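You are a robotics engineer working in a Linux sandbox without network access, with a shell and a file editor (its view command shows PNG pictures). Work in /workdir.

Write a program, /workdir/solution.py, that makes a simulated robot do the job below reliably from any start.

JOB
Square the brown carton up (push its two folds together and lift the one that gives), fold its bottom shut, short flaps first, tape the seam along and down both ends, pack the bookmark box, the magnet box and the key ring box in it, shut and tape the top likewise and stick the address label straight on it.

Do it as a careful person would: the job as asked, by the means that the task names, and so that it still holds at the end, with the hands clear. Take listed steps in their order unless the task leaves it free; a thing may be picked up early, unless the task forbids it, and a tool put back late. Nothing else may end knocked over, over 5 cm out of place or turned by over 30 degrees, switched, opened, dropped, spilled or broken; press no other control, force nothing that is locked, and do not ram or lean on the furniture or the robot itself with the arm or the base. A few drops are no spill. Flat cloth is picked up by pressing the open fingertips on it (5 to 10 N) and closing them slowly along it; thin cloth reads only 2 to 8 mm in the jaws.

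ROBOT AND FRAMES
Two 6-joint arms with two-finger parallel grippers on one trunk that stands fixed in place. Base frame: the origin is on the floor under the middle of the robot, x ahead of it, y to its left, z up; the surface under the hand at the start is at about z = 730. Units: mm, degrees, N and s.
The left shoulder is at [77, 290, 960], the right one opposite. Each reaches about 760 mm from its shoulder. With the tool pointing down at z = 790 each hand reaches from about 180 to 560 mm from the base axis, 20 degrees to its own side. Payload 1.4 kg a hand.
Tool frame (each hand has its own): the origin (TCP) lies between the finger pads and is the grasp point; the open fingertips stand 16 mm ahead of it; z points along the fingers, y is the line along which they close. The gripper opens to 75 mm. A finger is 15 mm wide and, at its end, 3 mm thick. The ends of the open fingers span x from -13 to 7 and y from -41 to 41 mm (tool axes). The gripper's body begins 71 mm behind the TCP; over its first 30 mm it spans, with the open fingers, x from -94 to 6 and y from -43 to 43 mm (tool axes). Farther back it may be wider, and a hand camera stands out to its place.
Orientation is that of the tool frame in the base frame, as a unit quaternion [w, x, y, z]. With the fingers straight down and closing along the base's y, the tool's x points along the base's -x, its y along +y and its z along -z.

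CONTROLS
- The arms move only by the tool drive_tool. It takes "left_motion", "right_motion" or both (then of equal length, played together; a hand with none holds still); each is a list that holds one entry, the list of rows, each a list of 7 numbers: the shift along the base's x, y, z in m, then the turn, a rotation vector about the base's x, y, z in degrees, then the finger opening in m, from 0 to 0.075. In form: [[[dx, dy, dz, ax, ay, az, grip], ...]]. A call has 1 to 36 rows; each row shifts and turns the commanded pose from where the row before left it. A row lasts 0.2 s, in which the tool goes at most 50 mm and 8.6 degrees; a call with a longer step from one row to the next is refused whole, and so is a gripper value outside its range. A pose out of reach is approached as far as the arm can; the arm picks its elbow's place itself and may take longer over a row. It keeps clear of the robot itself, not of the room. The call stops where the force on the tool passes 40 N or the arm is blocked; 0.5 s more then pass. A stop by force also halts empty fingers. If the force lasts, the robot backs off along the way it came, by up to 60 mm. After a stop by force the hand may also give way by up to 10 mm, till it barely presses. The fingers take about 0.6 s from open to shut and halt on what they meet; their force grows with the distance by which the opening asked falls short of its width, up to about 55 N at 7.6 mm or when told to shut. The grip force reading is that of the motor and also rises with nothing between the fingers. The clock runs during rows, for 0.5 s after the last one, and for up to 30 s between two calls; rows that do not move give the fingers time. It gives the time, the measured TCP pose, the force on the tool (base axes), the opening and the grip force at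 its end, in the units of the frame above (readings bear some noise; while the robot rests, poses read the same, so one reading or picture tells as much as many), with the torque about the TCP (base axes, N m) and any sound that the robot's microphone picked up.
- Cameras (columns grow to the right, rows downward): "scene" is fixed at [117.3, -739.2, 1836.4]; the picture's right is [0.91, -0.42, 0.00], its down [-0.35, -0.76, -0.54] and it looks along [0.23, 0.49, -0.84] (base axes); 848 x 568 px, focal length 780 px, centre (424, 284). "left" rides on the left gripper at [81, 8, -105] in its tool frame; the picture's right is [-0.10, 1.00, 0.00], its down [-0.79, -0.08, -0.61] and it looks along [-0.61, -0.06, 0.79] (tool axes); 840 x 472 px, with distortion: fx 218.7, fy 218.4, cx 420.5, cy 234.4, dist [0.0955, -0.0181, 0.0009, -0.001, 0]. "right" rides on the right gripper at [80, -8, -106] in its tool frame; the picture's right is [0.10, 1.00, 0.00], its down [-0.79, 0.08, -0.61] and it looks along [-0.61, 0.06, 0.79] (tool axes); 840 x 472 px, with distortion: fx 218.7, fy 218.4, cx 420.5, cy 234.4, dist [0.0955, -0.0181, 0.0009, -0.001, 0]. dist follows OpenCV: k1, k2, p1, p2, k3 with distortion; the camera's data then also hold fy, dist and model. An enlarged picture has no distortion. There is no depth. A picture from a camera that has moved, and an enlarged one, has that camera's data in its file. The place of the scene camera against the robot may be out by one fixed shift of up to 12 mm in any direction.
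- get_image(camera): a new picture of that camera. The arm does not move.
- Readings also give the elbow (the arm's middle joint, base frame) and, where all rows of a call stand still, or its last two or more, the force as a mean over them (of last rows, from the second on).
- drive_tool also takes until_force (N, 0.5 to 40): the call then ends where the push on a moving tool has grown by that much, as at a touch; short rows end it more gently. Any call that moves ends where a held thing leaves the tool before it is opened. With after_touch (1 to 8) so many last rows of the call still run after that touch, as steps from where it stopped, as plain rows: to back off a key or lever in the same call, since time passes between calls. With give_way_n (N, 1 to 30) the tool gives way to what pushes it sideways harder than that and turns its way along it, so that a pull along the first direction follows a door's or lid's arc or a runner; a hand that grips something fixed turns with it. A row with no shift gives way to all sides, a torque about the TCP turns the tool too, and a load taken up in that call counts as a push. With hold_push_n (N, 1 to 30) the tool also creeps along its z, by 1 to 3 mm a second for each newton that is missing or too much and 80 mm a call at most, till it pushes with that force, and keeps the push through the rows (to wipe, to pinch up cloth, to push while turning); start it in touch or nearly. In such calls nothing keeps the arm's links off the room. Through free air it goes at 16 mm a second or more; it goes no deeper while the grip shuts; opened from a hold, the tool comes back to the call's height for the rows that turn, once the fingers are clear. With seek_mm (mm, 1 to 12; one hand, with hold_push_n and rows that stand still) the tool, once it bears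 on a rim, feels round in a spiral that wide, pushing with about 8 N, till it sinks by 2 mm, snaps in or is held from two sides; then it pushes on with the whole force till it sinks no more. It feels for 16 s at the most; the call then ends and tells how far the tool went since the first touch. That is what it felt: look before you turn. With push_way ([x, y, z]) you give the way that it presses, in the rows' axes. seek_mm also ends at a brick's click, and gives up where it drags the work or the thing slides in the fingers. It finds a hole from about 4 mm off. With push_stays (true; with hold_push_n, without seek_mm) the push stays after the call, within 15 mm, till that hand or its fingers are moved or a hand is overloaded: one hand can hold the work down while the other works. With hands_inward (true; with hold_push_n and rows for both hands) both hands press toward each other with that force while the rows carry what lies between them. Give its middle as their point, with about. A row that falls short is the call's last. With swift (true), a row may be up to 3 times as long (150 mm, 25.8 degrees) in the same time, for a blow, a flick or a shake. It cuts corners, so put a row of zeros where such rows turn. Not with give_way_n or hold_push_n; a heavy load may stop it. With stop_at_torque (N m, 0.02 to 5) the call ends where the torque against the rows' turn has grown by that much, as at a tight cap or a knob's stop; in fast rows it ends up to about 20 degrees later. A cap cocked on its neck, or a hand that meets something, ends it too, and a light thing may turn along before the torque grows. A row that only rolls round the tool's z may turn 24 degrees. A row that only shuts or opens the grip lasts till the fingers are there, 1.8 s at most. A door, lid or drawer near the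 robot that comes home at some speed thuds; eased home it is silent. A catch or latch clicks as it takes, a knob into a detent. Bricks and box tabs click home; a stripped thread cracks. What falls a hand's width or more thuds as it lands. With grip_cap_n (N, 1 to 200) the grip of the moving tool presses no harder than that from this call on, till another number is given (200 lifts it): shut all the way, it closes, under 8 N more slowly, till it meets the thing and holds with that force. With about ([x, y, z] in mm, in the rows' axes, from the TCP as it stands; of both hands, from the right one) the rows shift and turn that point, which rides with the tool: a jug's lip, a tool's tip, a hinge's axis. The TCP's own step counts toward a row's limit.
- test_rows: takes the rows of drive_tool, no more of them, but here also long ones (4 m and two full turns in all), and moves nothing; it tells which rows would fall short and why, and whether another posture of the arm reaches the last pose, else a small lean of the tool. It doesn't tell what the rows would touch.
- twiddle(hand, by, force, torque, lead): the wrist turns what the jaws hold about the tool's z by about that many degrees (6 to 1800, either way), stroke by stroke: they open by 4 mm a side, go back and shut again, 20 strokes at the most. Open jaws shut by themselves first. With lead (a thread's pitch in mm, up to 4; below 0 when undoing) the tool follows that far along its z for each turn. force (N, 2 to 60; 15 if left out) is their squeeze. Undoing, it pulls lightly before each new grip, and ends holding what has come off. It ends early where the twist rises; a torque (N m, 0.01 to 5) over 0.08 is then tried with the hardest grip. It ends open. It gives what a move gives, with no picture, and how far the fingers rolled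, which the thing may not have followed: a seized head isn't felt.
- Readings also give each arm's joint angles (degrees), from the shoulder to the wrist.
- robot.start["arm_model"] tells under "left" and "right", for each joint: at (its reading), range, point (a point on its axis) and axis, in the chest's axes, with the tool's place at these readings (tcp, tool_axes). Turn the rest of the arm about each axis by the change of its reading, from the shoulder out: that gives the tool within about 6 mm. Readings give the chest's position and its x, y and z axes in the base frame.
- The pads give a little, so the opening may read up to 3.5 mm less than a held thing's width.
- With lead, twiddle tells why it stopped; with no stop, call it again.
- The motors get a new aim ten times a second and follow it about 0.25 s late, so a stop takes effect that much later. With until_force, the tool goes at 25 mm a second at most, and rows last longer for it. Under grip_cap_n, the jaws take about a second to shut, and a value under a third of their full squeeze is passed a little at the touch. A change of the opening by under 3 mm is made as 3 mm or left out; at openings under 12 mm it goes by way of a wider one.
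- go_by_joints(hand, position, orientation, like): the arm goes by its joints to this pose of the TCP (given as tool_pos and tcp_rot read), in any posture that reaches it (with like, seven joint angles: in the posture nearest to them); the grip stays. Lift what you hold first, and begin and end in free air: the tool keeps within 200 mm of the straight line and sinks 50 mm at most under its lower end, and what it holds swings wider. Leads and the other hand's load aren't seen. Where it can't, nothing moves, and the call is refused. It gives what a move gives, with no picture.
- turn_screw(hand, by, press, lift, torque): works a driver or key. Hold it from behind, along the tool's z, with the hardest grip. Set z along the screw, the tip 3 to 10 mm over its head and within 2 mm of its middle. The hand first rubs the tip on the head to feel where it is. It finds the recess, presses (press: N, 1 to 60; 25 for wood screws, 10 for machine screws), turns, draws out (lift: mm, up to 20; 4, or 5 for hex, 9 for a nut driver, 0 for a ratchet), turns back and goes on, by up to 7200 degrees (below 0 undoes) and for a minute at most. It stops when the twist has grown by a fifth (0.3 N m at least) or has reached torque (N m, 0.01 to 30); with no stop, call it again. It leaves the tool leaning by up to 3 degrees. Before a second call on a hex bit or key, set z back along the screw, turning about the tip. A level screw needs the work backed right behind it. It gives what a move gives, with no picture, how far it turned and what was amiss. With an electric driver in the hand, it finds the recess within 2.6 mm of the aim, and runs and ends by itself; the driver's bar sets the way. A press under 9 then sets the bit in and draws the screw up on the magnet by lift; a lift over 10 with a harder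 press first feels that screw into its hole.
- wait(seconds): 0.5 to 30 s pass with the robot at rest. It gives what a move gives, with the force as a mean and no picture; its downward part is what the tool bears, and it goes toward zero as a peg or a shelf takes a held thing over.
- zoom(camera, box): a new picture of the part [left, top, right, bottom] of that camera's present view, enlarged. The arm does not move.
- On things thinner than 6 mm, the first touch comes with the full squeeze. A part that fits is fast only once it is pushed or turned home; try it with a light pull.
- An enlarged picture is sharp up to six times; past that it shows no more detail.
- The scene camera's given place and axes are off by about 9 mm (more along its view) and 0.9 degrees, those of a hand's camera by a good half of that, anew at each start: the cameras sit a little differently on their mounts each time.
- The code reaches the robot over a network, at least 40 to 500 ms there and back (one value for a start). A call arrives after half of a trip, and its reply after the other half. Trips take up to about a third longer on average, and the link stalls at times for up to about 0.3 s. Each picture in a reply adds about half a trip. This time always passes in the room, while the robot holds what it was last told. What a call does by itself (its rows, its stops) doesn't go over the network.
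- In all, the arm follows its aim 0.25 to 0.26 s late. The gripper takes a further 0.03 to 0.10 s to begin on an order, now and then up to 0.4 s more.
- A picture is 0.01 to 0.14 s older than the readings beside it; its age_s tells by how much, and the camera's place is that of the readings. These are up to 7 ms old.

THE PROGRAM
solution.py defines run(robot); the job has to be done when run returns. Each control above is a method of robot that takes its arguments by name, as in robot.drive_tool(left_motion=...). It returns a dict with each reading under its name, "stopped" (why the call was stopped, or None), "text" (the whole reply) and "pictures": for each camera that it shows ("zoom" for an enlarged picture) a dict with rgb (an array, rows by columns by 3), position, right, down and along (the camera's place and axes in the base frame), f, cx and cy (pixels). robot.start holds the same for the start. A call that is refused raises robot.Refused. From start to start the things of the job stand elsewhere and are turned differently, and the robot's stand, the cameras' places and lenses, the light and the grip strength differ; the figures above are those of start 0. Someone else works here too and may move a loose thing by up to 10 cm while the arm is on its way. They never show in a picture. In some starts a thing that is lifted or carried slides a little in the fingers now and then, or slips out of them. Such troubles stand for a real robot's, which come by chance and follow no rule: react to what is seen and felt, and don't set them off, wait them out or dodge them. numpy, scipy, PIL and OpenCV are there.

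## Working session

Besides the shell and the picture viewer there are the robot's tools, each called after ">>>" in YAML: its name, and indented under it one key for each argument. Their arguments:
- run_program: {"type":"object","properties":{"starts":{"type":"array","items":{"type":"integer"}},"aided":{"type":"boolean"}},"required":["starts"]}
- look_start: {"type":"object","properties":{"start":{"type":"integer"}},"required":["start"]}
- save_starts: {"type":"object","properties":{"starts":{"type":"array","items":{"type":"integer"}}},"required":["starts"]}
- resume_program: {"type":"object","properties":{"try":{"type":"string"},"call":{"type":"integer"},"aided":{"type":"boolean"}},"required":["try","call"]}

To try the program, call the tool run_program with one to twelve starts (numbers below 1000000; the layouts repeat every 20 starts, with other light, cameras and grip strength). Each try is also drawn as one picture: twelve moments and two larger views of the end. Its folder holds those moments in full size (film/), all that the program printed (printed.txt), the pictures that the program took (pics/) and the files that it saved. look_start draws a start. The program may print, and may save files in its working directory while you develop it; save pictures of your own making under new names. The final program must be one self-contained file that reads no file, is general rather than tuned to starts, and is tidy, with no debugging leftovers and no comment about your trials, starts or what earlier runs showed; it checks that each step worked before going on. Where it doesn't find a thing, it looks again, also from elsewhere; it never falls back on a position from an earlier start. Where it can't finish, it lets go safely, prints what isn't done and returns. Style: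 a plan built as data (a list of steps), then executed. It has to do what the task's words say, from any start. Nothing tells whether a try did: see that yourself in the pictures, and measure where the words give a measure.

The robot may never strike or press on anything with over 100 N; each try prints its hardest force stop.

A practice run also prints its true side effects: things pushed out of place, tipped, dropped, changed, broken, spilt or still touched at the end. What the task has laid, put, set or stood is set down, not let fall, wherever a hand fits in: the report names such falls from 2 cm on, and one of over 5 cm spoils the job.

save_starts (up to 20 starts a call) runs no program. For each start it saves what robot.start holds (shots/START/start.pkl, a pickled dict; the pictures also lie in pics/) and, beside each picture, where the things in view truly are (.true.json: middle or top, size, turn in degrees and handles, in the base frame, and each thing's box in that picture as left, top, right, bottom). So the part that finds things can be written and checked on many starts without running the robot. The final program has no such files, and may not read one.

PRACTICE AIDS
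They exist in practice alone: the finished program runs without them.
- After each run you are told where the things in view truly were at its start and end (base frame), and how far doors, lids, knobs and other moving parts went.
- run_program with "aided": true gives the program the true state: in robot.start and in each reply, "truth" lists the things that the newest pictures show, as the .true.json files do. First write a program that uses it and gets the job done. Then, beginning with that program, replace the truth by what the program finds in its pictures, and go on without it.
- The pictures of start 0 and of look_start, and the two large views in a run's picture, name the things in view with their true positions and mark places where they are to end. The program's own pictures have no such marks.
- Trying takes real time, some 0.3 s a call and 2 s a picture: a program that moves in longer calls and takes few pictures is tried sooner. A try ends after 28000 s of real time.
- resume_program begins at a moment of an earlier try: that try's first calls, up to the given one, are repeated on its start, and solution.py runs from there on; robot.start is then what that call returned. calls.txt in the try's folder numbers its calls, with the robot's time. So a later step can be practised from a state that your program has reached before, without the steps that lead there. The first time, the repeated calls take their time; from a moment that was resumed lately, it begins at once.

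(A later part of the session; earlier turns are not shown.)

```bash
cd /workdir; wc -l fin/*.py; sed -n 1,245p fin/g_clear.py
```

```text
   257 fin/a_geometry.py
   447 fin/b_rig.py
   240 fin/c_sight.py
   353 fin/d_things.py
   288 fin/e_find.py
   286 fin/f_job.py
   365 fin/g_clear.py
   304 fin/h_open.py
   270 fin/i_fold.py
   182 fin/j_tape.py
   190 fin/k_turn.py
    86 fin/l_pack.py
   189 fin/m_label.py
   116 fin/z_plan.py
  3573 total


# ---------------------------------------------------------------- picking things up and making room

WORK_EDGE = 85  # the carton is worked on to the right of this y
GUN_EDGE = -520  # the tape gun waits to the right of this y
GRASP_HEIGHT = 22
LEAN_LIFT = 0.6  # mm per degree, which keeps the lower finger off the table
Grasp = namedtuple("Grasp", "tilt offset flip lean rise", defaults=(0,))
Grasp.__doc__ = """How a box is taken across its width: the tool's tilt and place along it, its heading, its
lean across it, and how much higher than usual it stays."""
BOX_GRASPS = [Grasp(*values, lean) for lean in (0, 12, -12) for values in nearest_first(both_ways(10, 4), (0, 15, -15), (0, 180))]


def box_aim(box, grasp):
    """The open hand round a box."""
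    height = GRASP_HEIGHT - box.size[2] / 2 - 0.1 * abs(grasp.tilt) + LEAN_LIFT * abs(grasp.lean) + grasp.rise
    rotation = box.rotation @ rx(grasp.lean) @ leaning(grasp.flip, grasp.tilt)
    return Aim(box.at(grasp.offset, 0, height), rotation, min(75.0, box.size[1] + 18 + 0.5 * abs(grasp.lean)))


def grasp_ease(job, hand, name, box, grasp, floor):
    aim = box_aim(box, grasp)
    least = job.rig.ease([{hand: aim}, {hand: aim.up(60)}], [name], floor)
    if box.floor < TABLE_Z + 15:
        tips = np.array([aim.point + aim.rotation @ (x, y * (aim.grip / 2 + 3), 0) for x in (-15, 3) for y in (1, -1)])
        least = min(least, gaps(tips, stacked([job.things["table"].desk()])).min())
    return least


def pick_box(job, hand, name, grasp):
    rig = job.rig
    job.approach(name, {hand: box_aim(job.things[name], grasp).up(job.things[name].size[2] + 32).gripping(75.0)})
    box = job.things[name]
    aim = box_aim(box, grasp)
    rig.move({hand: aim.moved((box.size[2] + 8) * box.rotation[:, 2])})
    rig.settle(hand)
    if rig.move({hand: aim}, speed=5, touch=7):
        rig.move({hand: aim.up(60)})
        job.lost[name] = hand
        raise Trouble(f"the fingers met something beside the {name}")
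    rig.settle(hand)
    rig.grip([hand], 0.0, 14)
    if not -7 < rig[hand].gap() - box.size[1] < 3 + 0.5 * abs(grasp.lean):
        rig.grip([hand], aim.grip)
        rig.move({hand: aim.up(60)})
        job.lost[name] = hand
        raise Trouble(f"the {name} is not between the fingers")
    job.take(hand, name, box_aim(box, grasp._replace(lean=0)).up(LEAN_LIFT * abs(grasp.lean)), box.size[1] - 2)
    lift_off(job, hand)


def lift_off(job, hand):
    """Raises the hand's load, drawing it away from anything that overhangs it."""
    arm = job.rig[hand]
    ways = ([arm.aim.up(18), arm.aim.moved((x, y, 30)), arm.aim.moved((x, y, 55))]
            for x, y in nearest_first((0, -12, -24), both_ways(12, 2)))
    way = best(ways, lambda aims, floor: job.rig.ease([{hand: aim, "cargo": {hand: arm.cargo}} for aim in aims[1:]],
                                                      (), floor), 12)[0]
    job.rig.move(*({hand: aim} for aim in way), speed=12)


def way_out(aim):
    """Two aims that take the open hand off a thing. A finger that lies under it is drawn out first."""
    if abs(aim.rotation[2, 1]) < 0.7:
        return [aim.up(45), aim.up(80)]
    drawn = aim.moved(-45 * unit(at_height(aim.rotation[:, 2], 0)))
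    return [drawn, drawn.up(70)]


def set_down(job, hand, target):
    """Lowers what the hand holds onto the target's place and lets go of it."""
    rig, arm = job.rig, job.rig[hand]
    aim = arm.cargo.aim_for(target)
    rig.move({hand: aim.up(14)}, speed=12)
    arm.correct(0.85, UP)
    rig.move({hand: aim.up(6)}, speed=4)
    rig.move({hand: aim}, speed=3, grip_cap_n=14)
    opening = min(75.0, job.loads[hand].gap + (38 if isinstance(target, Gun) else 20))
    job.leave(hand, target)
    rig.grip([hand], opening)
    rig.move(*({hand: stage} for stage in way_out(arm.aim)), loose=True)


def put_back(job, hand):
    """Sets the hand's load down where it was taken from."""
    origin = job.loads[hand].origin
    job.rig.travel({hand: job.rig[hand].cargo.aim_for(origin).up(60)}, speed=30)
    set_down(job, hand, origin)


def move_box(job, hand, name, target, grasp):
    rig = job.rig
    job.park(OTHER[hand])
    pick_box(job, hand, name, grasp)
    there = box_aim(target, grasp._replace(lean=0))
    rig.travel({hand: there.up(55).gripping(0.0)}, speed=30)
    set_down(job, hand, target)
    rig.grip([hand], 75.0)
    if not job.glance(name, [hand]):
        job.find(name, hand)


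def box_grasps(job, hand, name, box, least=2):
    """The grasps by which a hand can take a box, each with its margin."""
    grasps = ((grasp, grasp_ease(job, hand, name, box, grasp, least)) for grasp in BOX_GRASPS)
    return ((grasp, margin) for grasp, margin in grasps if margin > least)


def best_move(job, hand, name, targets, enough=12):
    """The first of the targets that a box can be moved to with ease: the target and grasp, and the margin."""
    grasps = list(itertools.islice(box_grasps(job, hand, name, job.things[name]), 30))

    def score(option, floor):
        target, (grasp, margin) = option
        return margin if margin <= floor else min(margin, grasp_ease(job, hand, name, target, grasp._replace(lean=0), floor))

    option, margin = best(itertools.product(targets, grasps), score, min(enough, max([0] + [m for _, m in grasps])))
    return option and (option[0], option[1][0]), margin


def box_places(job, name):
    """Free places for a box left of the work, the most out of the way first."""
    box, table = job.things[name], job.things["table"]
    solids, places = job.rig.solids("table", name), []
    for x, y, yaw in itertools.product(range(30, 400, 15), range(-220, 170, 12), (0, 90, 30, -30)):
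        place = box.laid(table, table.at(x, y, 0), yaw)
        local = (place.outline - table.centre) @ table.rotation
        if place.floor > TABLE_Z + 15:
            safe = local[:, 0].max() < 205 and x < 165 and local[:, 1].min() > 5 and y > 45
        else:
            safe = table.overhang(place.outline) < 12 and gaps(place.outline, stacked([table.desk()])).min() > 12
        jaws = np.array([place.at(k, side * (box.size[1] / 2 + 14), 0) for k in (-15, 15) for side in (1, -1)])
        if (safe and place.outline[:, 1].min() > WORK_EDGE + 15 and place.centre[0] > 215
                and gaps(place.outline, solids).min() > 19 and gaps(jaws, solids).min() > 10):
            places.append((max(-y, y / 2 + 60) + 0.15 * x + 0.2 * abs(yaw), place))
    places = [place for _, place in sorted(places, key=lambda entry: entry[0])][:120]
    return [place.varied("turn", flip) for place in places for flip in (0, 180)]


def staging(job, names):
    """Moves that get these boxes out of the way one after the other, or None."""
    before, moves = dict(job.things), []
    for name in names:
        move, margin = best_move(job, LEFT, name, box_places(job, name))
        if margin < 2:
            break
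        moves.append((name, *move))
        job.things[name] = move[0]
    job.things.update(before)
    return moves if len(moves) == len(names) else None


def clearing(job, names):
    """The fewest moves that get these boxes out of the way."""
    for order in (order for count in range(4) for order in itertools.permutations(BOXES, count)):
        moves = staging(job, order) if set(names) <= set(order) else None
        if moves is not None:
            return moves
    raise HemmedIn("there is no room to set the boxes aside", sorted(BOXES, key=lambda name: job.space(job.things[name], name)))


def pass_on(job, taker, name, handy):
    """Lays a box at a place that is handy for one hand, by as wide a margin as can be had."""
    spots = nearest_first(both_ways(18, 7), both_ways(15, 4), (0, 20, 40, 60))
    spots = [job.things[name].laid(job.things["table"], vec(350 + x, y, 0), -yaw * SIDE[taker]) for x, y, yaw in spots]
    for hand, wanted in itertools.product((OTHER[taker], taker), (14, 10, 6)):
        places = itertools.islice((place for place in spots if job.space(place, name) > wanted + 8 and handy(place, wanted)), 30)
        move, margin = best_move(job, hand, name, [place.varied("turn", flip) for place in places for flip in (0, 180)])
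        if margin >= wanted / 3:
            return move_box(job, hand, name, *move)
    raise HemmedIn(f"the {name} can't be taken where it lies", [name])


def pass_to_left(job, name):
    pass_on(job, LEFT, name, lambda place, wanted: any(box_grasps(job, LEFT, name, place, wanted - 2)))


def lay_flat(job, name):
    """Takes a fallen box off what it has come to lie on."""
    moves = staging(job, [name])
    if moves:
        move_box(job, LEFT, *moves[0])
    else:
        pass_to_left(job, name)


def free_places(job, name):
    """The places that a box can be slid to, and where a hand can take it."""
    box, table = job.things[name], job.things["table"]
    tight = min(job.space(box, name), 8) - 2
    for x, y in nearest_first(both_ways(25, 7), both_ways(25, 7))[1:]:
        place = box.placed(box.centre + (x, y, 0), box.yaw)
        if (job.space(place, name) > 16 and {table.level(point) for point in place.outline} == {table.level(box.centre)}
                and all(job.space(stage, name) > tight for stage in between(box, place, 8))
                and any(any(box_grasps(job, hand, name, place, 9)) for hand in HANDS)):
            yield place


def slide_free(job, names):
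    """Slides one of these boxes, which no hand can get round, into the open under the fingertips."""
    def on_top(box, tool):
        return tip_at(box.at(0, 0, box.size[2] / 2 + 2), tool)

    def score(slide, floor):
        name, place, hand, tool = slide
        return rig.ease([{hand: on_top(box, tool).up(up)} for box in [job.things[name], *between(job.things[name], place, 3)]
                         for up in (0, 35)], [name], floor)

    rig = job.rig
    slides = ((name, place, hand, leaning(heading(place.centre - SHOULDER[hand]) + turn, tilt))
              for name in names for place in itertools.islice(free_places(job, name), 10) for hand in HANDS
              for turn, tilt in nearest_first(both_ways(30, 3), (15, 0, 30, -15, 45, -30)))
    name, place, hand, tool = choose(slides, score, f"slide the {names[0]} free", enough=12)
    job.park(OTHER[hand])
    job.approach(name, {hand: on_top(job.things[name], tool).up(35)})
    rig.move({hand: on_top(job.things[name], tool).up(20)})
    rig.settle(hand)
    touch = rig.feel_down(hand, 40, 5)
    there = touch.moved(at_height(place.centre - job.things[name].centre, 0))
    rig.move({hand: touch.pushing(-5 * UP)}, {hand: there.pushing(-5 * UP)}, speed=8)
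    job.things[name] = place
    rig.move({hand: there}, {hand: there.up(35)})
    job.find(name, hand)


def clear_boxes(job):
    """Has the left hand set aside the boxes that lie in the carton's way. The right hand passes it those that it can't take."""
    for _ in range(3):
        in_the_way = [name for name in BOXES if job.things[name].outline[:, 1].min() < WORK_EDGE]
        near = [name for name in in_the_way if any(box_grasps(job, LEFT, name, job.things[name]))]
        for name, target, grasp in clearing(job, near):
            move_box(job, LEFT, name, target, grasp)
        for name in sorted(set(in_the_way) - set(near)):
            pass_to_left(job, name)


# -- the tape gun

GunGrasp = namedtuple("GunGrasp", "along tilt roll lean")
GunGrasp.__doc__ = "Where along its handle the gun is taken, and the tool's tilt along it, its roll, and its lean across it."
WORKING_GRASP = GunGrasp(-38, 18, 180, 0)
FLAT_LEAN = 68  # reaches farthest, and lets the gun be turned over
GUN_GRASPS = [GunGrasp(*values, lean) for lean in (0, 22, -22, FLAT_LEAN, -FLAT_LEAN)
              for values in nearest_first((-66, -88, -110), (14, 2, 26, -10, 40, -25, -40), (0, 180))]
```

```bash
cd /workdir; cat fin/z_plan.py; cd dev; W=200 ./T 110_start409 15 | head -120
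```

```text
# ---------------------------------------------------------------- the plan

Step = namedtuple("Step", "words action arguments", defaults=((),))
PLAN = [
    Step("find the things", survey),
    Step("set the boxes aside", clear_boxes),
    Step("lay the tape gun ready", ready_gun),
    Step("square the carton up", square_up),
    Step("stand it bottom up", stand_up),
    Step("set it square", set_square),
    Step("fold the bottom's short flaps", fold_shorts),
    Step("fold the bottom's long flaps", fold_longs),
    Step("tape the bottom", tape),
    Step("check the bottom's tape", check_tape),
    Step("set the carton sideways", set_sideways),
    Step("tip it over", tip_over),
    Step("stand it on its bottom", stand_on_bottom),
    *(Step(f"pack the {name}", pack, (name,)) for name in BOXES),
    Step("bring the carton before the robot", bring_before),
    Step("fold the top's short flaps", fold_shorts),
    Step("fold the top's long flaps", fold_longs),
    Step("tape the top", tape),
    Step("check the top's tape", check_tape),
    Step("stick the label on", stick_label),
    Step("press it down", press_label),
    Step("check the label", check_label),
    Step("put the tape gun back", return_gun),
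    Step("take the hands clear", Job.park, HANDS),
]
TRIES = 5


def back_off(job, hand):
    """Lets go of the carton and takes the hand away from it."""
    arm = job.rig[hand]
    here = arm.here().gripping(max(arm.gap(), min(arm.gap() + 25, 75.0) * (arm.read("finger_force") > 4)))
    outs = [here.back(back).moved((ahead, 0, 0)) for back, ahead in ((50, 0), (25, 0), (0, 0), (0, 15))]
    ways = [[here, out, out.up(up)] for out in outs for up in (50, 20, 0)]
    way = best(ways, lambda aims, floor: min(map(arm.freedom, aims[1:])), 0)[0]
    try:
        job.rig.move(*({hand: aim} for aim in way), speed=12, loose=True)
    except Trouble as trouble:
        print(f"Backing off: {trouble}.")


def free_hands(job, keep=()):
    """After a trouble: notes what has slipped out, sets down what has not, and looks for what fell."""
    rig = job.rig
    rig.take_reading(rig.robot.wait(seconds=1))
    for hand, load in list(job.loads.items()):
        if rig[hand].gap() < load.gap - 6:
            below = rig[hand].cargo.carried(rig[hand].here())
            job.leave(hand, load.origin.placed(below.centre, below.yaw))
            job.lost[load.name] = hand
    for hand in HANDS:
        if hand not in job.loads and not (hand == LEFT and job.holding) and norm(rig[hand].aim.tcp - PARK[hand].tcp) > 20:
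            back_off(job, hand)
    for hand in [hand for hand, load in job.loads.items() if load.name not in keep]:
        put_back(job, hand)
    for name, hand in list(job.lost.items()):
        job.find(name, hand, afresh=True)
        del job.lost[name]


def take_stock(job, trouble):
    """After a trouble: frees the hands, looks at the carton anew, and sees to a box or tape gun that has fallen badly."""
    free_hands(job, [LABEL])
    if job.gun_home is not None and not job.holding:
        job.find(CARTON, RIGHT, afresh=True)
    if isinstance(trouble, HemmedIn):
        slide_free(job, trouble.names)
    for name in [name for name in BOXES if name in job.things]:
        if job.things[name].propped(job.things["table"]) and not lies_in(job.carton, job.things[name]):
            lay_flat(job, name)
    if job.gun_home is not None and not job.labelled and not lies_ready(job):
        ready_gun(job)


def attempt(job, step):
    """Tries a step a few times, and tells whether it was done."""
    tries, last_trouble = TRIES, None
    while tries > 0:
        try:
            if last_trouble:
                take_stock(job, last_trouble)
            last_trouble = None
            step.action(job, *step.arguments)
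            return True
        except Moved as news:
            print(f"About to {step.words}: {news}.")
            tries, last_trouble = tries - 0.25, news if any(map(job.busy, HANDS)) else last_trouble
        except (Trouble, job.rig.robot.Refused) as trouble:
            print(f"Trying to {step.words}: {trouble}.")
            tries, last_trouble = tries - 1, trouble
    return False


def give_up(job):
    job.holding, job.lost = False, {}
    try:
        free_hands(job)
        job.park(*HANDS)
    except (Trouble, job.rig.robot.Refused) as trouble:
        print(f"Letting go: {trouble}.")


def run(robot):
    job = Job(robot)
    for number, step in enumerate(PLAN):
        if not attempt(job, step):
            give_up(job)
            print("Not done: " + "; ".join(step.words for step in PLAN[number:]) + ".")
            return
    print("The carton is packed, taped shut and labelled.")
== 15 pack the key ring box
  see key p100 m0.97/384 [224,268,774] y0 err[0,3,0] 0.3 
#547 pick_box/m L[221,268,802] F[0,0,0] g70 
#549 pick_box/m L[217,268,766] F[0,0,1] g70 
#550 pick_box/g L[218,268,766] F[0,1,0] g51 
#551 lift_off/m L[217,268,820] F[0,0,-1] g51 
#552 move_box/t L[323,138,817] F[-2,1,-1] g51 
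#553 move_box/t L[347,-2,794] F[1,0,0] g51 
#554 set_down/m L[348,-3,751] F[0,1,0] g51 
#555 set_down/m L[345,-1,744] F[1,0,0] g51 
#556 set_down/m L[345,-1,738] F[0,0,0] g51 
#557 set_down/g L[344,0,737] F[0,0,-1] g70 
#558 set_down/m L[343,-1,813] F[2,-1,-1] g70 
#559 move_box/g L[344,-1,814] F[-1,1,0] g75 
  see key p101 m0.97/372 [349,1,744] y19 err[-3,3,0] 0.3 
  see key p102 m1.00/408 [352,2,744] y19 err[0,4,0] 0.3 
#567 pick_box/m R[316,-10,775] F[0,0,0] g70 
#569 pick_box/m R[317,-9,740] F[0,0,1] g70 
#570 pick_box/g R[318,-9,739] F[0,0,0] g51 
#571 lift_off/m R[319,-9,779] F[0,0,-1] g44  >>  5: the held thing left the tool
PRINT Trying to pack the key ring box:  5: the held thing left the tool.
#572 free_hands:3508 
#573 back_off/m R[309,-13,876] F[0,0,-1] g21 
  see key p103 m0.95/468 [350,3,744] y19 err[0,3,0] -0.7 REJECTED
  see key p104 m0.96/936 [350,3,744] y19 err[0,3,0] -0.7 
  see carton p105 m0.89/2256 [393,-202,783] y15 err[-1,4,1]~0 sh92 fl[0,2,2,-2] 
  see key p106 m0.97/408 [351,3,744] y19 err[1,3,0] -0.6 
#582 pick_box/m R[317,-7,778] F[0,0,1] g72 
#585 pick_box/m R[318,-8,739] F[0,-1,2] g69 
#586 pick_box/g R[319,-8,738] F[0,0,-1] g51 
#587 lift_off/m R[319,-9,792] F[0,1,-1] g51 
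#588 approach/t R[410,-98,963] F[1,2,0] g34  >> heard: thud  13: the held thing left the tool
PRINT Trying to pack the key ring box:  13: the held thing left the tool.
#589 free_hands:3508 
#590 back_off/m R[388,-103,1058] F[-2,-1,-2] g4 
  see key p107 m0.71/276 [446,-26,744] y47 err[1,4,0] 22.2 REJECTED
  see key p108 m0.96/624 [444,-27,744] y25 err[-1,3,0] -0.4 
  see carton p109 m0.87/2240 [392,-202,783] y15 err[-2,3,1]~0 sh92 fl[0,2,2,-2] 
PRINT Trying to pack the key ring box: the key ring box can't be taken where it lies.
#597 free_hands:3508 
#598 back_off/m R[322,-217,1091] F[0,-1,-1] g75 
  see carton p110 m0.87/2240 [394,-204,783] y15 err[0,2,1]~0 sh92 fl[0,2,2,-2] 
  see key p111 m0.92/468 [444,-26,744] y25 err[-1,4,0] -0.3 
#606 slide_free/m L[443,-26,779] F[0,0,1] g0 
#609 slide_free/f L[446,-30,761] F[1,-1,0] g0  >>  7: the force on the tool changed by as much as was asked
#610 slide_free/m L[446,-5,759] F[1,-1,5] g0 
#611 slide_free/m L[448,-6,797] F[0,1,-2] g0 
  see key p112 m0.63/468 [439,-16,744] y26 err[-6,14,0] 0.6 REJECTED
  see key p112 m1.00/468 [445,-28,744] y25 err[0,2,0] 0.0 
PRINT Trying to pack the key ring box: the key ring box can't be taken where it lies.
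#614 free_hands:3508 
#615 back_off/m L[385,38,1051] F[-2,2,-1] g75 
  see carton p113 m0.90/2192 [392,-204,783] y15 err[-2,2,1]~0 sh92 fl[-2,2,2,-1] 
  see key p114 m1.00/468 [443,-28,744] y25 err[-2,2,0] -0.1 
#623 slide_free/m L[443,-29,781] F[0,1,1] g0 
#625 slide_free/f L[456,-35,760] F[-1,0,0] g0  >>  10: the force on the tool changed by as much as was asked
#626 slide_free/m L[468,-16,758] F[2,-1,6] g0 
#627 slide_free/m L[467,-15,792] F[0,0,-2] g0 
  see key p115 m0.60/468 [434,-8,744] y26 err[-12,22,0] 0.6 REJECTED
  see key p115 m1.00/468 [444,-29,744] y25 err[-2,1,0] 0.1 
PRINT Trying to pack the key ring box: the key ring box can't be taken where it lies.
== 15 FAILED call 630 cpu 12
```

```bash
cd /workdir; grep -l slide_free runs/*/log.txt; for f in $(grep -l slide_free runs/*/log.txt); do echo $f; grep -B2 -A3 "slide_free" $f | cut -c1-160 | head -40; done
```

```text
runs/103_start85/log.txt
runs/110_start402/log.txt
runs/110_start409/log.txt
runs/103_start85/log.txt
#581 approach:1750/t L[202,183,796] F[0,1,1] g12 
  see key p103 m1.00/384 [204,186,744] y-9 err[-4,2,0] 0.9 
#583 slide_free:2058/m L[203,185,780] F[0,-1,0] g0 
#584 slide_free:2059/s L[204,185,780] F[-1,1,1] g0 
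#585 slide_free:2060/f L[204,185,761] F[1,0,1] g0  >> stopped in row 7 (left hand): the force on the tool changed by as much as was asked
#586 slide_free:2062/m L[228,160,760] F[-2,2,4] g0 
#587 slide_free:2064/m L[230,159,793] F[-1,-1,0] g0 
#588 view_from:1676/t L[176,189,961] F[0,0,0] g75 
  see key p104 m0.84/300 [229,160,744] y-10 err[-2,-1,0] -0.4 
#590 approach:1750/t L[238,156,803] F[0,1,0] g75 
runs/110_start402/log.txt
#513 approach:1776/t L[408,194,791] F[1,0,0] g0 
  see bookmark p121 m0.86/504 [404,196,742] y-28 err[-1,-1,0] -0.6 
#515 slide_free:2088/m L[404,196,776] F[0,0,1] g0 
#516 slide_free:2090/f L[405,199,759] F[1,-1,-1] g0  >> stopped in row 7 (left hand): the force on the tool changed by as much as was asked
#517 slide_free:2092/m L[504,125,756] F[-4,3,5] g0 d[0,-7,-8] 
#518 slide_free:2094/m L[510,123,791] F[1,-2,-1] g0 
#519 view_from:1696/t L[457,132,951] F[1,-1,0] g75 
#520 view_from:1696/t L[457,128,953] F[0,0,0] g75 
  see bookmark p122 m1.00/696 [504,122,742] y-26 err[0,-4,0] -0.1 
--
#536 approach:1776/t L[503,125,791] F[-1,1,0] g0 
  see bookmark p126 m0.86/612 [504,124,742] y-26 err[0,-2,0] 0.2 
#538 slide_free:2088/m L[502,126,776] F[-2,-1,0] g0 
#539 slide_free:2089/s L[504,124,776] F[-1,0,1] g0 
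#540 slide_free:2090/f L[504,122,753] F[-1,1,2] g0  >> stopped in row 8 (left hand): the force on the tool changed by as much as was asked
#541 slide_free:2092/m L[503,104,752] F[1,2,4] g0 
#542 slide_free:2094/m L[505,98,785] F[-1,0,0] g0 
#543 view_from:1696/t L[456,110,951] F[2,0,0] g75 
#544 view_from:1696/t L[453,107,953] F[2,0,1] g75 
  see bookmark p127 m1.00/696 [504,105,742] y-27 err[-1,-5,0] -0.6 
runs/110_start409/log.txt
#604 approach:1776/t L[445,-26,795] F[-1,1,0] g0 
  see key p111 m0.92/468 [444,-26,744] y25 err[-1,4,0] -0.3 
#606 slide_free:2088/m L[443,-26,779] F[0,0,1] g0 
#607 slide_free:2089/s L[444,-26,779] F[0,0,1] g0 
#608 slide_free:2089/s L[444,-27,779] F[1,0,1] g0 
#609 slide_free:2090/f L[446,-30,761] F[1,-1,0] g0  >> stopped in row 7 (left hand): the force on the tool changed by as much as was asked
#610 slide_free:2092/m L[446,-5,759] F[1,-1,5] g0 
#611 slide_free:2094/m L[448,-6,797] F[0,1,-2] g0 
#612 view_from:1696/t L[399,27,954] F[-1,2,-1] g75 
  see key p112 m0.63/468 [439,-16,744] y26 err[-6,14,0] 0.6 REJECTED
  see key p112 m1.00/468 [445,-28,744] y25 err[0,2,0] 0.0 
--
#621 approach:1776/t L[442,-29,795] F[-1,0,0] g0 
  see key p114 m1.00/468 [443,-28,744] y25 err[-2,2,0] -0.1 
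#623 slide_free:2088/m L[443,-29,781] F[0,1,1] g0 
#624 slide_free:2089/s L[443,-27,779] F[0,1,1] g0 
#625 slide_free:2090/f L[456,-35,760] F[-1,0,0] g0  >> stopped in row 10 (left hand): the force on the tool changed by as much as was asked
#626 slide_free:2092/m L[468,-16,758] F[2,-1,6] g0 
#627 slide_free:2094/m L[467,-15,792] F[0,0,-2] g0 
#628 view_from:1696/t L[408,19,953] F[0,0,-1] g75 
#629 view_from:1696/t L[400,24,955] F[-2,2,0] g75 
  see key p115 m0.60/468 [434,-8,744] y26 err[-12,22,0] 0.6 REJECTED
```

```bash
cd /workdir; cat fin/l_pack.py; cat fin/f_job.py
```

```text
# ---------------------------------------------------------------- packing

Berth = namedtuple("Berth", "across along end lean")
Berth.__doc__ = """A box's place on the carton's floor, the end of the carton that the fingers point to, and
their lean across it, which keeps the wrist off the far flap."""
BERTHS = {"bookmark box": Berth(-33, 0, 1, 0), "magnet box": Berth(38, -45, -1, 14), "key ring box": Berth(38, 58, 1, 14)}
CARTON_FLOOR = -47


def packing_grasp(name, box):
    """The box is held off its middle, so that the gripper stays in the middle of the carton."""
    berth = BERTHS[name]
    return Grasp(15, 22 - berth.along * berth.end, 0, 0, box.size[2] - 23)


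def berthed(carton, name, size, up=0):
    """A box in its berth; or, leaning, above it and nearer the carton's middle."""
    berth = BERTHS[name]
    across, lean = berth.across * np.interp(up, (40, 100), (1, 0.5)), berth.lean * (up > 0)
    height = CARTON_FLOOR + size[2] / 2 + size[1] / 2 * abs(cos_sin(lean)[1]) + up
    return Box(carton.at(across, berth.along, height), carton.rotation @ ry(-lean) @ rz(90 * berth.end), size)


def lies_in(carton, box):
    across, along, height = (box.centre - carton.centre) @ carton.rotation
    return carton.upright and abs(across) < 75 and abs(along) < 105 and height < 35


def facing_right_hand(box):
    """The box, seen so that its x points away from the right shoulder."""
    return box.facing(heading(box.centre - SHOULDER[RIGHT]))


def handing_ease(job, name, box, floor):
    box = facing_right_hand(box)
    least = grasp_ease(job, RIGHT, name, box, packing_grasp(name, box), floor)
    return min(least, job.rig.ease([{RIGHT: box_aim(box, packing_grasp(name, box)).up(130)}], [name], floor))


def lower_into_carton(job, name):
    """Takes the box that the right hand holds down into its berth, lets go of it and comes out again."""
    rig, arm = job.rig, job.rig[RIGHT]

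    def over(up, grip=0.0):
        return {RIGHT: held.aim_for(berthed(job.carton, name, held.size, up), grip)}

    held = arm.cargo
    job.approach(CARTON, over(200), SIDES)
    job.sight_load(RIGHT, [RIGHT], ("pitch", "turn"))
    held = arm.cargo
    rig.move(over(200))
    rig.settle(RIGHT)
    if not rig.move(over(100), over(40), speed=5, touch=8):
        rig.settle(RIGHT)
        rig.move(over(3), speed=4, touch=6)
    height = arm.here().tcp[2] - over(1)[RIGHT].tcp[2]
    way_out = [up for up in (40, 100, 190) if up > height] or [200]
    if height > 36:
        rig.move(*map(over, way_out), speed=14)
        raise Trouble(f"something stopped the {name} on its way into the carton")
    job.leave(RIGHT, berthed(job.carton, name, held.size))
    opening = held.size[1] + 9
    rig.grip([RIGHT], opening)
    rig.move(*(over(up, opening) for up in way_out), speed=14, loose=True)


def pack(job, name):
    if not lies_in(job.carton, job.things[name]):
        if handing_ease(job, name, job.things[name], 8) <= 8:
            pass_on(job, RIGHT, name, lambda place, wanted: handing_ease(job, name, place, wanted) > wanted)
        job.park(LEFT)
        job.things[name] = facing_right_hand(job.things[name])
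        pick_box(job, RIGHT, name, packing_grasp(name, job.things[name]))
        lower_into_carton(job, name)
    if not job.glance(name, [RIGHT], ["z", "pitch"], {"x": 14, "y": 14}):
        job.find(name, RIGHT)
    if not lies_in(job.carton, job.things[name]):
        raise Trouble(f"the {name} is not in the carton")
    del job.things[name]


def bring_before(job):
    """Sets the packed carton before the robot."""
    carry(job, folding_place(job))


# ---------------------------------------------------------------- the job's state, and looking at it

CARTON, GUN, FEEDER, LABEL = "carton", "tape gun", "label feeder", "label"
PARK = {hand: Aim(vec(200, 500 * SIDE[hand], 1040), leaning(50 * SIDE[hand], 20), 75.0) for hand in HANDS}
GOOD_MATCH = 0.62
Load = namedtuple("Load", "name origin gap")
Load.__doc__ = "What a hand carries: its name, how it lay before, and how far it keeps the fingers apart."


def nearest_first(*offsets):
    """All combinations of the offsets, those from the start of each list first."""
    ranks = sorted(itertools.product(*(range(len(values)) for values in offsets)), key=norm)
    return [tuple(values[k] for values, k in zip(offsets, rank)) for rank in ranks]


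def both_ways(step, count):
    return [0] + [sign * step * k for k in range(1, count + 1) for sign in (1, -1)]


def displacement(a, b):
    return float(np.linalg.norm(a.outline - replace(a, centre=b.centre, rotation=b.rotation).outline, axis=1).max())


def choose(options, score, what, enough=25, least=2):
    option, margin = best(options, score, enough)
    if margin < least:
        raise Trouble(f"there is no room to {what}")
    return option


class Job:
    """What is known of the room, and the means to look at it."""

    def __init__(self, robot):
        self.rig = Rig(robot)
        self.things = self.rig.things
        self.things.update(unknown=Unknown(vec(0, 0, 0), np.eye(3)), table=Table(vec(100, 330, TABLE_Z), np.eye(3)))
        self.tints = self.gun_home = self.hold = None
        self.last_seen = None  # the carton, as opposed to where it is taken to be
        self.loads = {}  # by hand
        self.lost = {}  # for each thing that a hand has lost or missed, that hand
        self.fold_force = 17  # with which the flat carton's folds are pushed next
        self.crease_rise = -2.0  # by which the fingertip is then aimed above their crease
        self.holding = False  # whether the left hand keeps the long flaps down
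        self.sealed = False  # whether one whole strip of tape lies over them
        self.labelled = False

    @property
    def carton(self):
        return self.things[CARTON]

    @carton.setter
    def carton(self, carton):
        self.things[CARTON] = carton

    @contextmanager
    def supposing(self, name, thing):
        """For planning: the room with one thing elsewhere."""
        actual, self.things[name] = self.things[name], thing
        try:
            yield
        finally:
            self.things[name] = actual

    def space(self, thing, *without, overhang=15):
        """How far a thing would be from all others, and from hanging too far over the table's edge."""
        foot = thing.outline[thing.outline[:, 2] < thing.outline[:, 2].min() + 12]
        return min(gaps(thing.outline, self.rig.solids("table", *without)).min(),
                   overhang + 20 - self.things["table"].overhang(foot))

    def park(self, *hands):
        away = {hand: PARK[hand] for hand in hands if norm(self.rig[hand].aim.tcp - PARK[hand].tcp) > 20}
        self.rig.travel(away)

    def take(self, hand, name, aim, gap):
        """Notes that the hand has shut on a thing, which lies in it as if the hand were at the aim."""
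        self.loads[hand] = Load(name, self.things.pop(name), gap)
        self.rig[hand].cargo = self.loads[hand].origin.seen_from(aim)

    def leave(self, hand, place):
        """Notes that the hand's load now lies at that place, if that is of any concern."""
        name, self.rig[hand].cargo = self.loads.pop(hand).name, None
        self.things.update({name: place} if place else {})

    def sight_load(self, hand, cameras, turns=("roll", "pitch", "turn")):
        """Measures how the load lies in the hand, where it may have swung between the fingers."""
        arm, name = self.rig[hand], self.loads[hand].name
        views, here = [View(self.rig, camera) for camera in cameras], arm.here()
        fits = {swing: refine(arm.cargo.carried(replace(here, rotation=here.rotation @ ry(swing))), views, self.screens(name),
                              ("x", "y", "z", *turns)) for swing in both_ways(3, 4)}
        fit = fits[max(fits, key=lambda swing: fits[swing].match - 0.003 * abs(swing))]
        if fit.match < GOOD_MATCH:
            raise Trouble(f"the {name} can't be made out in the hand")
        arm.cargo = fit.thing.seen_from(here)

    def view_from(self, hand, eye, target):
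        """Takes the camera to about the eye, with the target in plain sight."""
        arm, solids, other = self.rig[hand], self.rig.solids(), self.rig[OTHER[hand]].bulk()

        def aims():
            for *shift, roll in nearest_first((0, -50, 50, -100, -160), both_ways(65, 2), (0, -50, 50, 100), both_ways(30, 3)):
                rotation = axes(target - eye - shift, SHOULDER[hand] - eye - 150 * UP) @ rz(roll) @ ry(9)
                yield Aim(eye + shift - rotation @ arm.model.mount_at, rotation, 75.0 if arm.cargo is None else 0.0)

        def score(aim, floor):
            q, margin = arm.solve(aim)
            return 3 * margin if 3 * margin <= max(floor, 0) else min(3 * margin, self.rig.clearance(hand, q, 75, solids, other))

        self.rig.travel({hand: choose(aims(), score, f"look with the {hand} hand", least=8)})
        return View(self.rig, hand)

    def screens(self, name):
        """What may hide a thing from the cameras."""
        held = [self.rig[hand].cargo.carried(self.rig[hand].here()) for hand, load in self.loads.items() if load.name != name]
        standing = [thing for other, thing in self.things.items() if other not in (name, "unknown", "table")]
        return ROBOT_BODY + [part for thing in standing + held for part in thing.blocks()]

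    def locate(self, name, views, spans, free):
        """Looks for a thing close to its last place. The edges of other things may look like a box's, but not their colour."""
        fit = locate(self.things[name], views, self.screens(name), {**NEARBY, **(spans or {})}, free)
        mistaken = name in BOXES and lacks_colour(fit.thing, BOXES[name][1], views, self.tints, self.screens(name))
        return fit._replace(match=0) if mistaken else fit

    def search(self, name, views):
        """Looks for a thing widely round its last place, or, in many views, everywhere."""
        others, last = self.screens(name), self.things.get(name)
        if name == CARTON:
            if last is None:
                return find_flat_carton(views, others)
            return find_carton([last] + [self.last_seen] * (self.last_seen.upright != last.upright), views, others)
        near = None if last is None or len(views) > 4 else last.centre
        if name in BOXES:
            floors = [TABLE_Z] + [TABLE_Z + 30] * int(last is not None and self.things["table"].overhang([last.centre]) > -100)
            fit = max((find_box(name, views, self.tints, others, near, floor) for floor in floors), key=worth)
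            doubtful = last is not None and len(views) > 1 and 0 < fit.match < 0.85
            return max(fit, find_fallen_box(fit.thing, views, others), key=worth) if doubtful else fit
        if name == GUN:
            return find_gun(views, self.tints, others)
        return find_feeder(views, self.tints, others, near)

    def accept(self, name, fit, doubt=0.0):
        """Notes a fit if it is good, and tells whether it was."""
        good = fit.match > GOOD_MATCH + doubt and fit.seen > 250
        if good:
            self.things[name] = fit.thing.facing(self.things[name].yaw) if name in BOXES and name in self.things else fit.thing
            self.last_seen = fit.thing if name == CARTON else self.last_seen
        return good

    def busy(self, hand):
        return hand in self.loads or self.rig[hand].cargo is not None or any(self.rig[hand].aim.push)

    def find(self, name, hand, free=(), spans=None, afresh=False):
        """Goes and looks at a thing, or at what is most like it, from more and more places until it is found."""
        if not self.busy(OTHER[hand]):
            self.park(OTHER[hand])
        views, centre = [], self.things[name].centre

        def sights():
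            for turn, out, height, short in ((0, 170, 300, 0), (-50, 200, 280, 0), (50, 200, 280, 50), (0, 100, 350, 80)):
                away = unit(at_height(SHOULDER[hand] - centre, 0))
                yield centre + out * rz(turn) @ away + height * UP, centre - short * away
            yield from SURVEYS[0][hand]

        doubts = (1 if name in self.lost else 0.14, 0.08, 0.04)  # one view can't tell how a fallen thing lies
        for (eye, target), doubt in itertools.zip_longest(sights(), doubts, fillvalue=0):
            views.append(self.view_from(hand, vec(*eye), vec(*target)))
            if not afresh and self.accept(name, self.locate(name, views, spans, free), doubt):
                return
            fit = self.search(name, views)
            if self.accept(name, fit, doubt):
                return
            centre = fit.thing.centre if fit.seen else centre
        raise Trouble(f"the {name} can't be found")

    def glance(self, name, hands, free=(), spans=None):
        """Looks at a thing from where the hands are. Tells whether it was seen near its last place."""
        views = [View(self.rig, hand) for hand in hands]
        fit = self.locate(name, views, spans, free)
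        if fit.match < 0.8:
            wider = self.locate(name, views, {**(spans or {}), "x": 28, "y": 28, "yaw": 12}, free)
            fit = wider if wider.match > fit.match + 0.12 else fit
        return self.accept(name, fit, -0.06 if name == CARTON and displacement(self.carton, fit.thing) < 9 else 0.02)

    def approach(self, name, goals, free=(), leeway=18):
        """Brings the hands up to a thing and makes sure that it still lies there."""
        goals = {hand: goals[hand] for hand in HANDS if hand in goals}
        before = self.things[name]
        try:
            self.rig.travel(goals)
        except Blocked:
            self.park(*(hand for hand in HANDS if hand in goals or not self.busy(hand)))
            self.rig.travel(goals)
        if not self.glance(name, goals, free):
            self.find(name, next(iter(goals)), free)
            if displacement(before, self.things[name]) < leeway:
                self.rig.travel(goals)
        if displacement(before, self.things[name]) >= leeway:
            raise Moved(f"the {name} has moved")


CALIBRATION_JOINTS = {
    LEFT: ((43, 43, 50, 55, 123, 38), (29, 35, 70, 34, 52, -52), (19, 31, 102, -16, 20, -9),
           (50, 19, 155, -75, 110, 84), (39, 35, 62, 70, 82, -76), (-57, 13, 134, 72, 27, 3),
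           (20, 39, 60, 75, 67, 58), (94, 1, 152, -72, 158, -85), (15, -73, 146, 35, 65, 62)),
    RIGHT: ((36, 42, 71, 76, 156, 94), (-35, 14, 153, -53, 30, 42), (-21, 35, 83, 66, 47, 43),
            (36, 39, 75, 78, 122, -21), (-18, 7, 115, 14, 38, -100), (32, 4, 155, -73, 121, 33),
            (57, 6, 151, -42, 158, -110), (37, 48, 45, 58, 111, 38), (32, -54, 165, -9, 123, 44))}
# Eyes and targets: a first round over the table, and a second for what that missed.
SURVEYS = ({LEFT: (((290, 230, 1090), (340, 170, 730)), ((420, 120, 1100), (580, 80, 760)), ((300, 60, 1090), (330, -30, 730))),
            RIGHT: (((300, -200, 1100), (360, -170, 730)), ((420, -300, 1100), (560, -250, 740)),
                    ((380, -500, 1090), (520, -560, 750)), ((260, -480, 1090), (300, -570, 730)))},
           {LEFT: (((260, 60, 1060), (220, 90, 730)), ((400, 280, 1080), (560, 120, 760)), ((380, -20, 1100), (480, -60, 730))),
            RIGHT: (((260, -330, 1080), (260, -280, 730)), ((380, -120, 1100), (500, -40, 730)),
                    ((330, -640, 1060), (440, -620, 750)))})
LEVEL_SPREAD = vec(0.5, 0.5, 6)  # of the frame's roll, pitch and height


def look_round(job, sights, hand):
    views = [job.view_from(hand, vec(*eye), vec(*target)) for eye, target in sights[hand]]
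    job.park(hand)
    return views


def reframe(job, views, tilt, shift):
    """Tilts and shifts the frame in which the arms are reckoned. The things stay at their heights."""
    def anew(point):
        return TABLE_Z * UP + tilt @ (point - TABLE_Z * UP) + shift

    for hand, arm in job.rig.arms.items():
        arm.model = replace(arm.model, shift=anew(SHOULDER[hand] + arm.model.shift) - SHOULDER[hand], tilt=tilt @ arm.model.tilt)
        arm.aim = arm.here()
    for name, thing in job.things.items():
        job.things[name] = thing.placed(anew(thing.centre), thing.yaw)
    for view in views:
        view.place(job.rig)


def level(job, views, names):
    """Levels the frame on the named things, which all stand on the table."""
    rows, rises = [], []
    for name in names:
        thing = job.things[name]
        seen = refine(thing, views, job.screens(name), ("x", "y", "z", "yaw")).thing
        job.things[name] = thing.placed(seen.centre, seen.yaw)
        rows.append(vec(*np.radians([seen.centre[1], -seen.centre[0]]), 1) * LEVEL_SPREAD)
        rises.append(seen.centre[2] - thing.centre[2])
    rows, weights = np.array(rows), np.ones(len(rows))
    for _ in range(10):
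        values = np.linalg.solve(rows.T * weights @ rows + np.eye(3), rows.T * weights @ rises)
        weights = 1 / (1 + ((rises - rows @ values) / 2) ** 2)
    roll, pitch, rise = values * LEVEL_SPREAD
    reframe(job, views, spin((-roll, -pitch, 0)), -rise * UP)


def survey(job):
    """Calibrates the arms on the table and the leaflet, and finds all things of the job."""
    rig, views, overview = job.rig, [], []
    job.park(*HANDS)
    for hand in HANDS:
        for joints in CALIBRATION_JOINTS[hand]:
            rig.travel({hand: Aim(*forward(hand, vec(*joints)), 75.0)})
            views.append(View(rig, hand))
        overview += look_round(job, SURVEYS[0], hand)
    views += overview
    leaflet, match, _ = find_leaflet(views[::2], calibrate(rig, views))
    if match < GOOD_MATCH:
        raise Trouble("the leaflet can't be made out")
    job.things["leaflet"], job.tints = replace(leaflet, centre=at_height(leaflet.centre, TABLE_Z)), table_tints(views)
    level(job, views, ["leaflet"])
    names = missing = [FEEDER, *BOXES, GUN, CARTON]
    for sights in (*SURVEYS[1:], None):
        missing = [name for name in missing if not job.accept(name, job.search(name, overview))]
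        if missing and sights is None:
            raise Trouble(f"the {' and the '.join(missing)} can't be found")
        if missing:
            overview += [view for hand in HANDS for view in look_round(job, sights, hand)]
    level(job, views, ["leaflet", *names])
    plate = locate(Plate(vec(0, 0, 0), np.eye(3)), views, [], {"x": 21}, ["z"])
    reframe(job, views, np.eye(3), vec(-plate.thing.centre[0] * (plate.match > GOOD_MATCH), 0, 0))
    table = find_table(views, job.screens("table"))
    if table.match < GOOD_MATCH:
        raise Trouble("the table's edges can't be made out")
    job.things["table"] = table.thing
    del job.things["unknown"]
```

```bash
cd /workdir/dev; ls ../runs/110_start409/ | head -50; cat pv.py | head -30; python3 pv.py 110_start409 108 111 112 114
```

```text
calls.txt
film
film.png
fit026.pkl
fit027.pkl
fit028.pkl
fit029.pkl
fit030.pkl
fit031.pkl
fit032.pkl
fit033.pkl
fit034.pkl
fit035.pkl
fit036.pkl
fit037.pkl
fit038.pkl
fit039.pkl
fit041.pkl
fit043.pkl
fit045.pkl
fit046.pkl
fit047.pkl
fit048.pkl
fit050.pkl
fit052.pkl
fit054.pkl
fit056.pkl
fit058.pkl
fit059.pkl
fit061.pkl
fit062.pkl
fit063.pkl
fit064.pkl
fit066.pkl
fit067.pkl
fit068.pkl
fit069.pkl
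fit073.pkl
fit074.pkl
fit076.pkl
fit078.pkl
fit080.pkl
fit082.pkl
fit084.pkl
fit085.pkl
fit086.pkl
fit087.pkl
fit088.pkl
fit089.pkl
fit090.pkl
"""pv.py RUN_startN n1 n2 ... : raw pictures by file number"""
import sys,glob,cv2,numpy as np
I=[]
for n in sys.argv[2:]:
    f=glob.glob(f'/workdir/runs/{sys.argv[1]}/pics/{int(n):03d}_*.png')[0]; im=cv2.resize(cv2.imread(f),(560,315),interpolation=cv2.INTER_AREA); cv2.putText(im,f.split('/')[-1],(3,14),0,.5,(255,255,255)); I.append(im)
I+=[I[0]*0]*(-len(I)%3); cv2.imwrite('/workdir/w/a.png',np.vstack([np.hstack(I[k:k+3]) for k in range(0,len(I),3)]))Traceback (most recent call last):
  File "/workdir/dev/pv.py", line 5, in <module>
    f=glob.glob(f'/workdir/runs/{sys.argv[1]}/pics/{int(n):03d}_*.png')[0]; im=cv2.resize(cv2.imread(f),(560,315),interpolation=cv2.INTER_AREA); cv2.putText(im,f.split('/')[-1],(3,14),0,.5,(255,255,255)); I.append(im)
      ~~~~~~~~~~~~~~~~~~~~~~~~~~~~~~~~~~~~~~~~~~~~~~~~~~~~~~~~~~~~~~~~~^^^
IndexError: list index out of range
```

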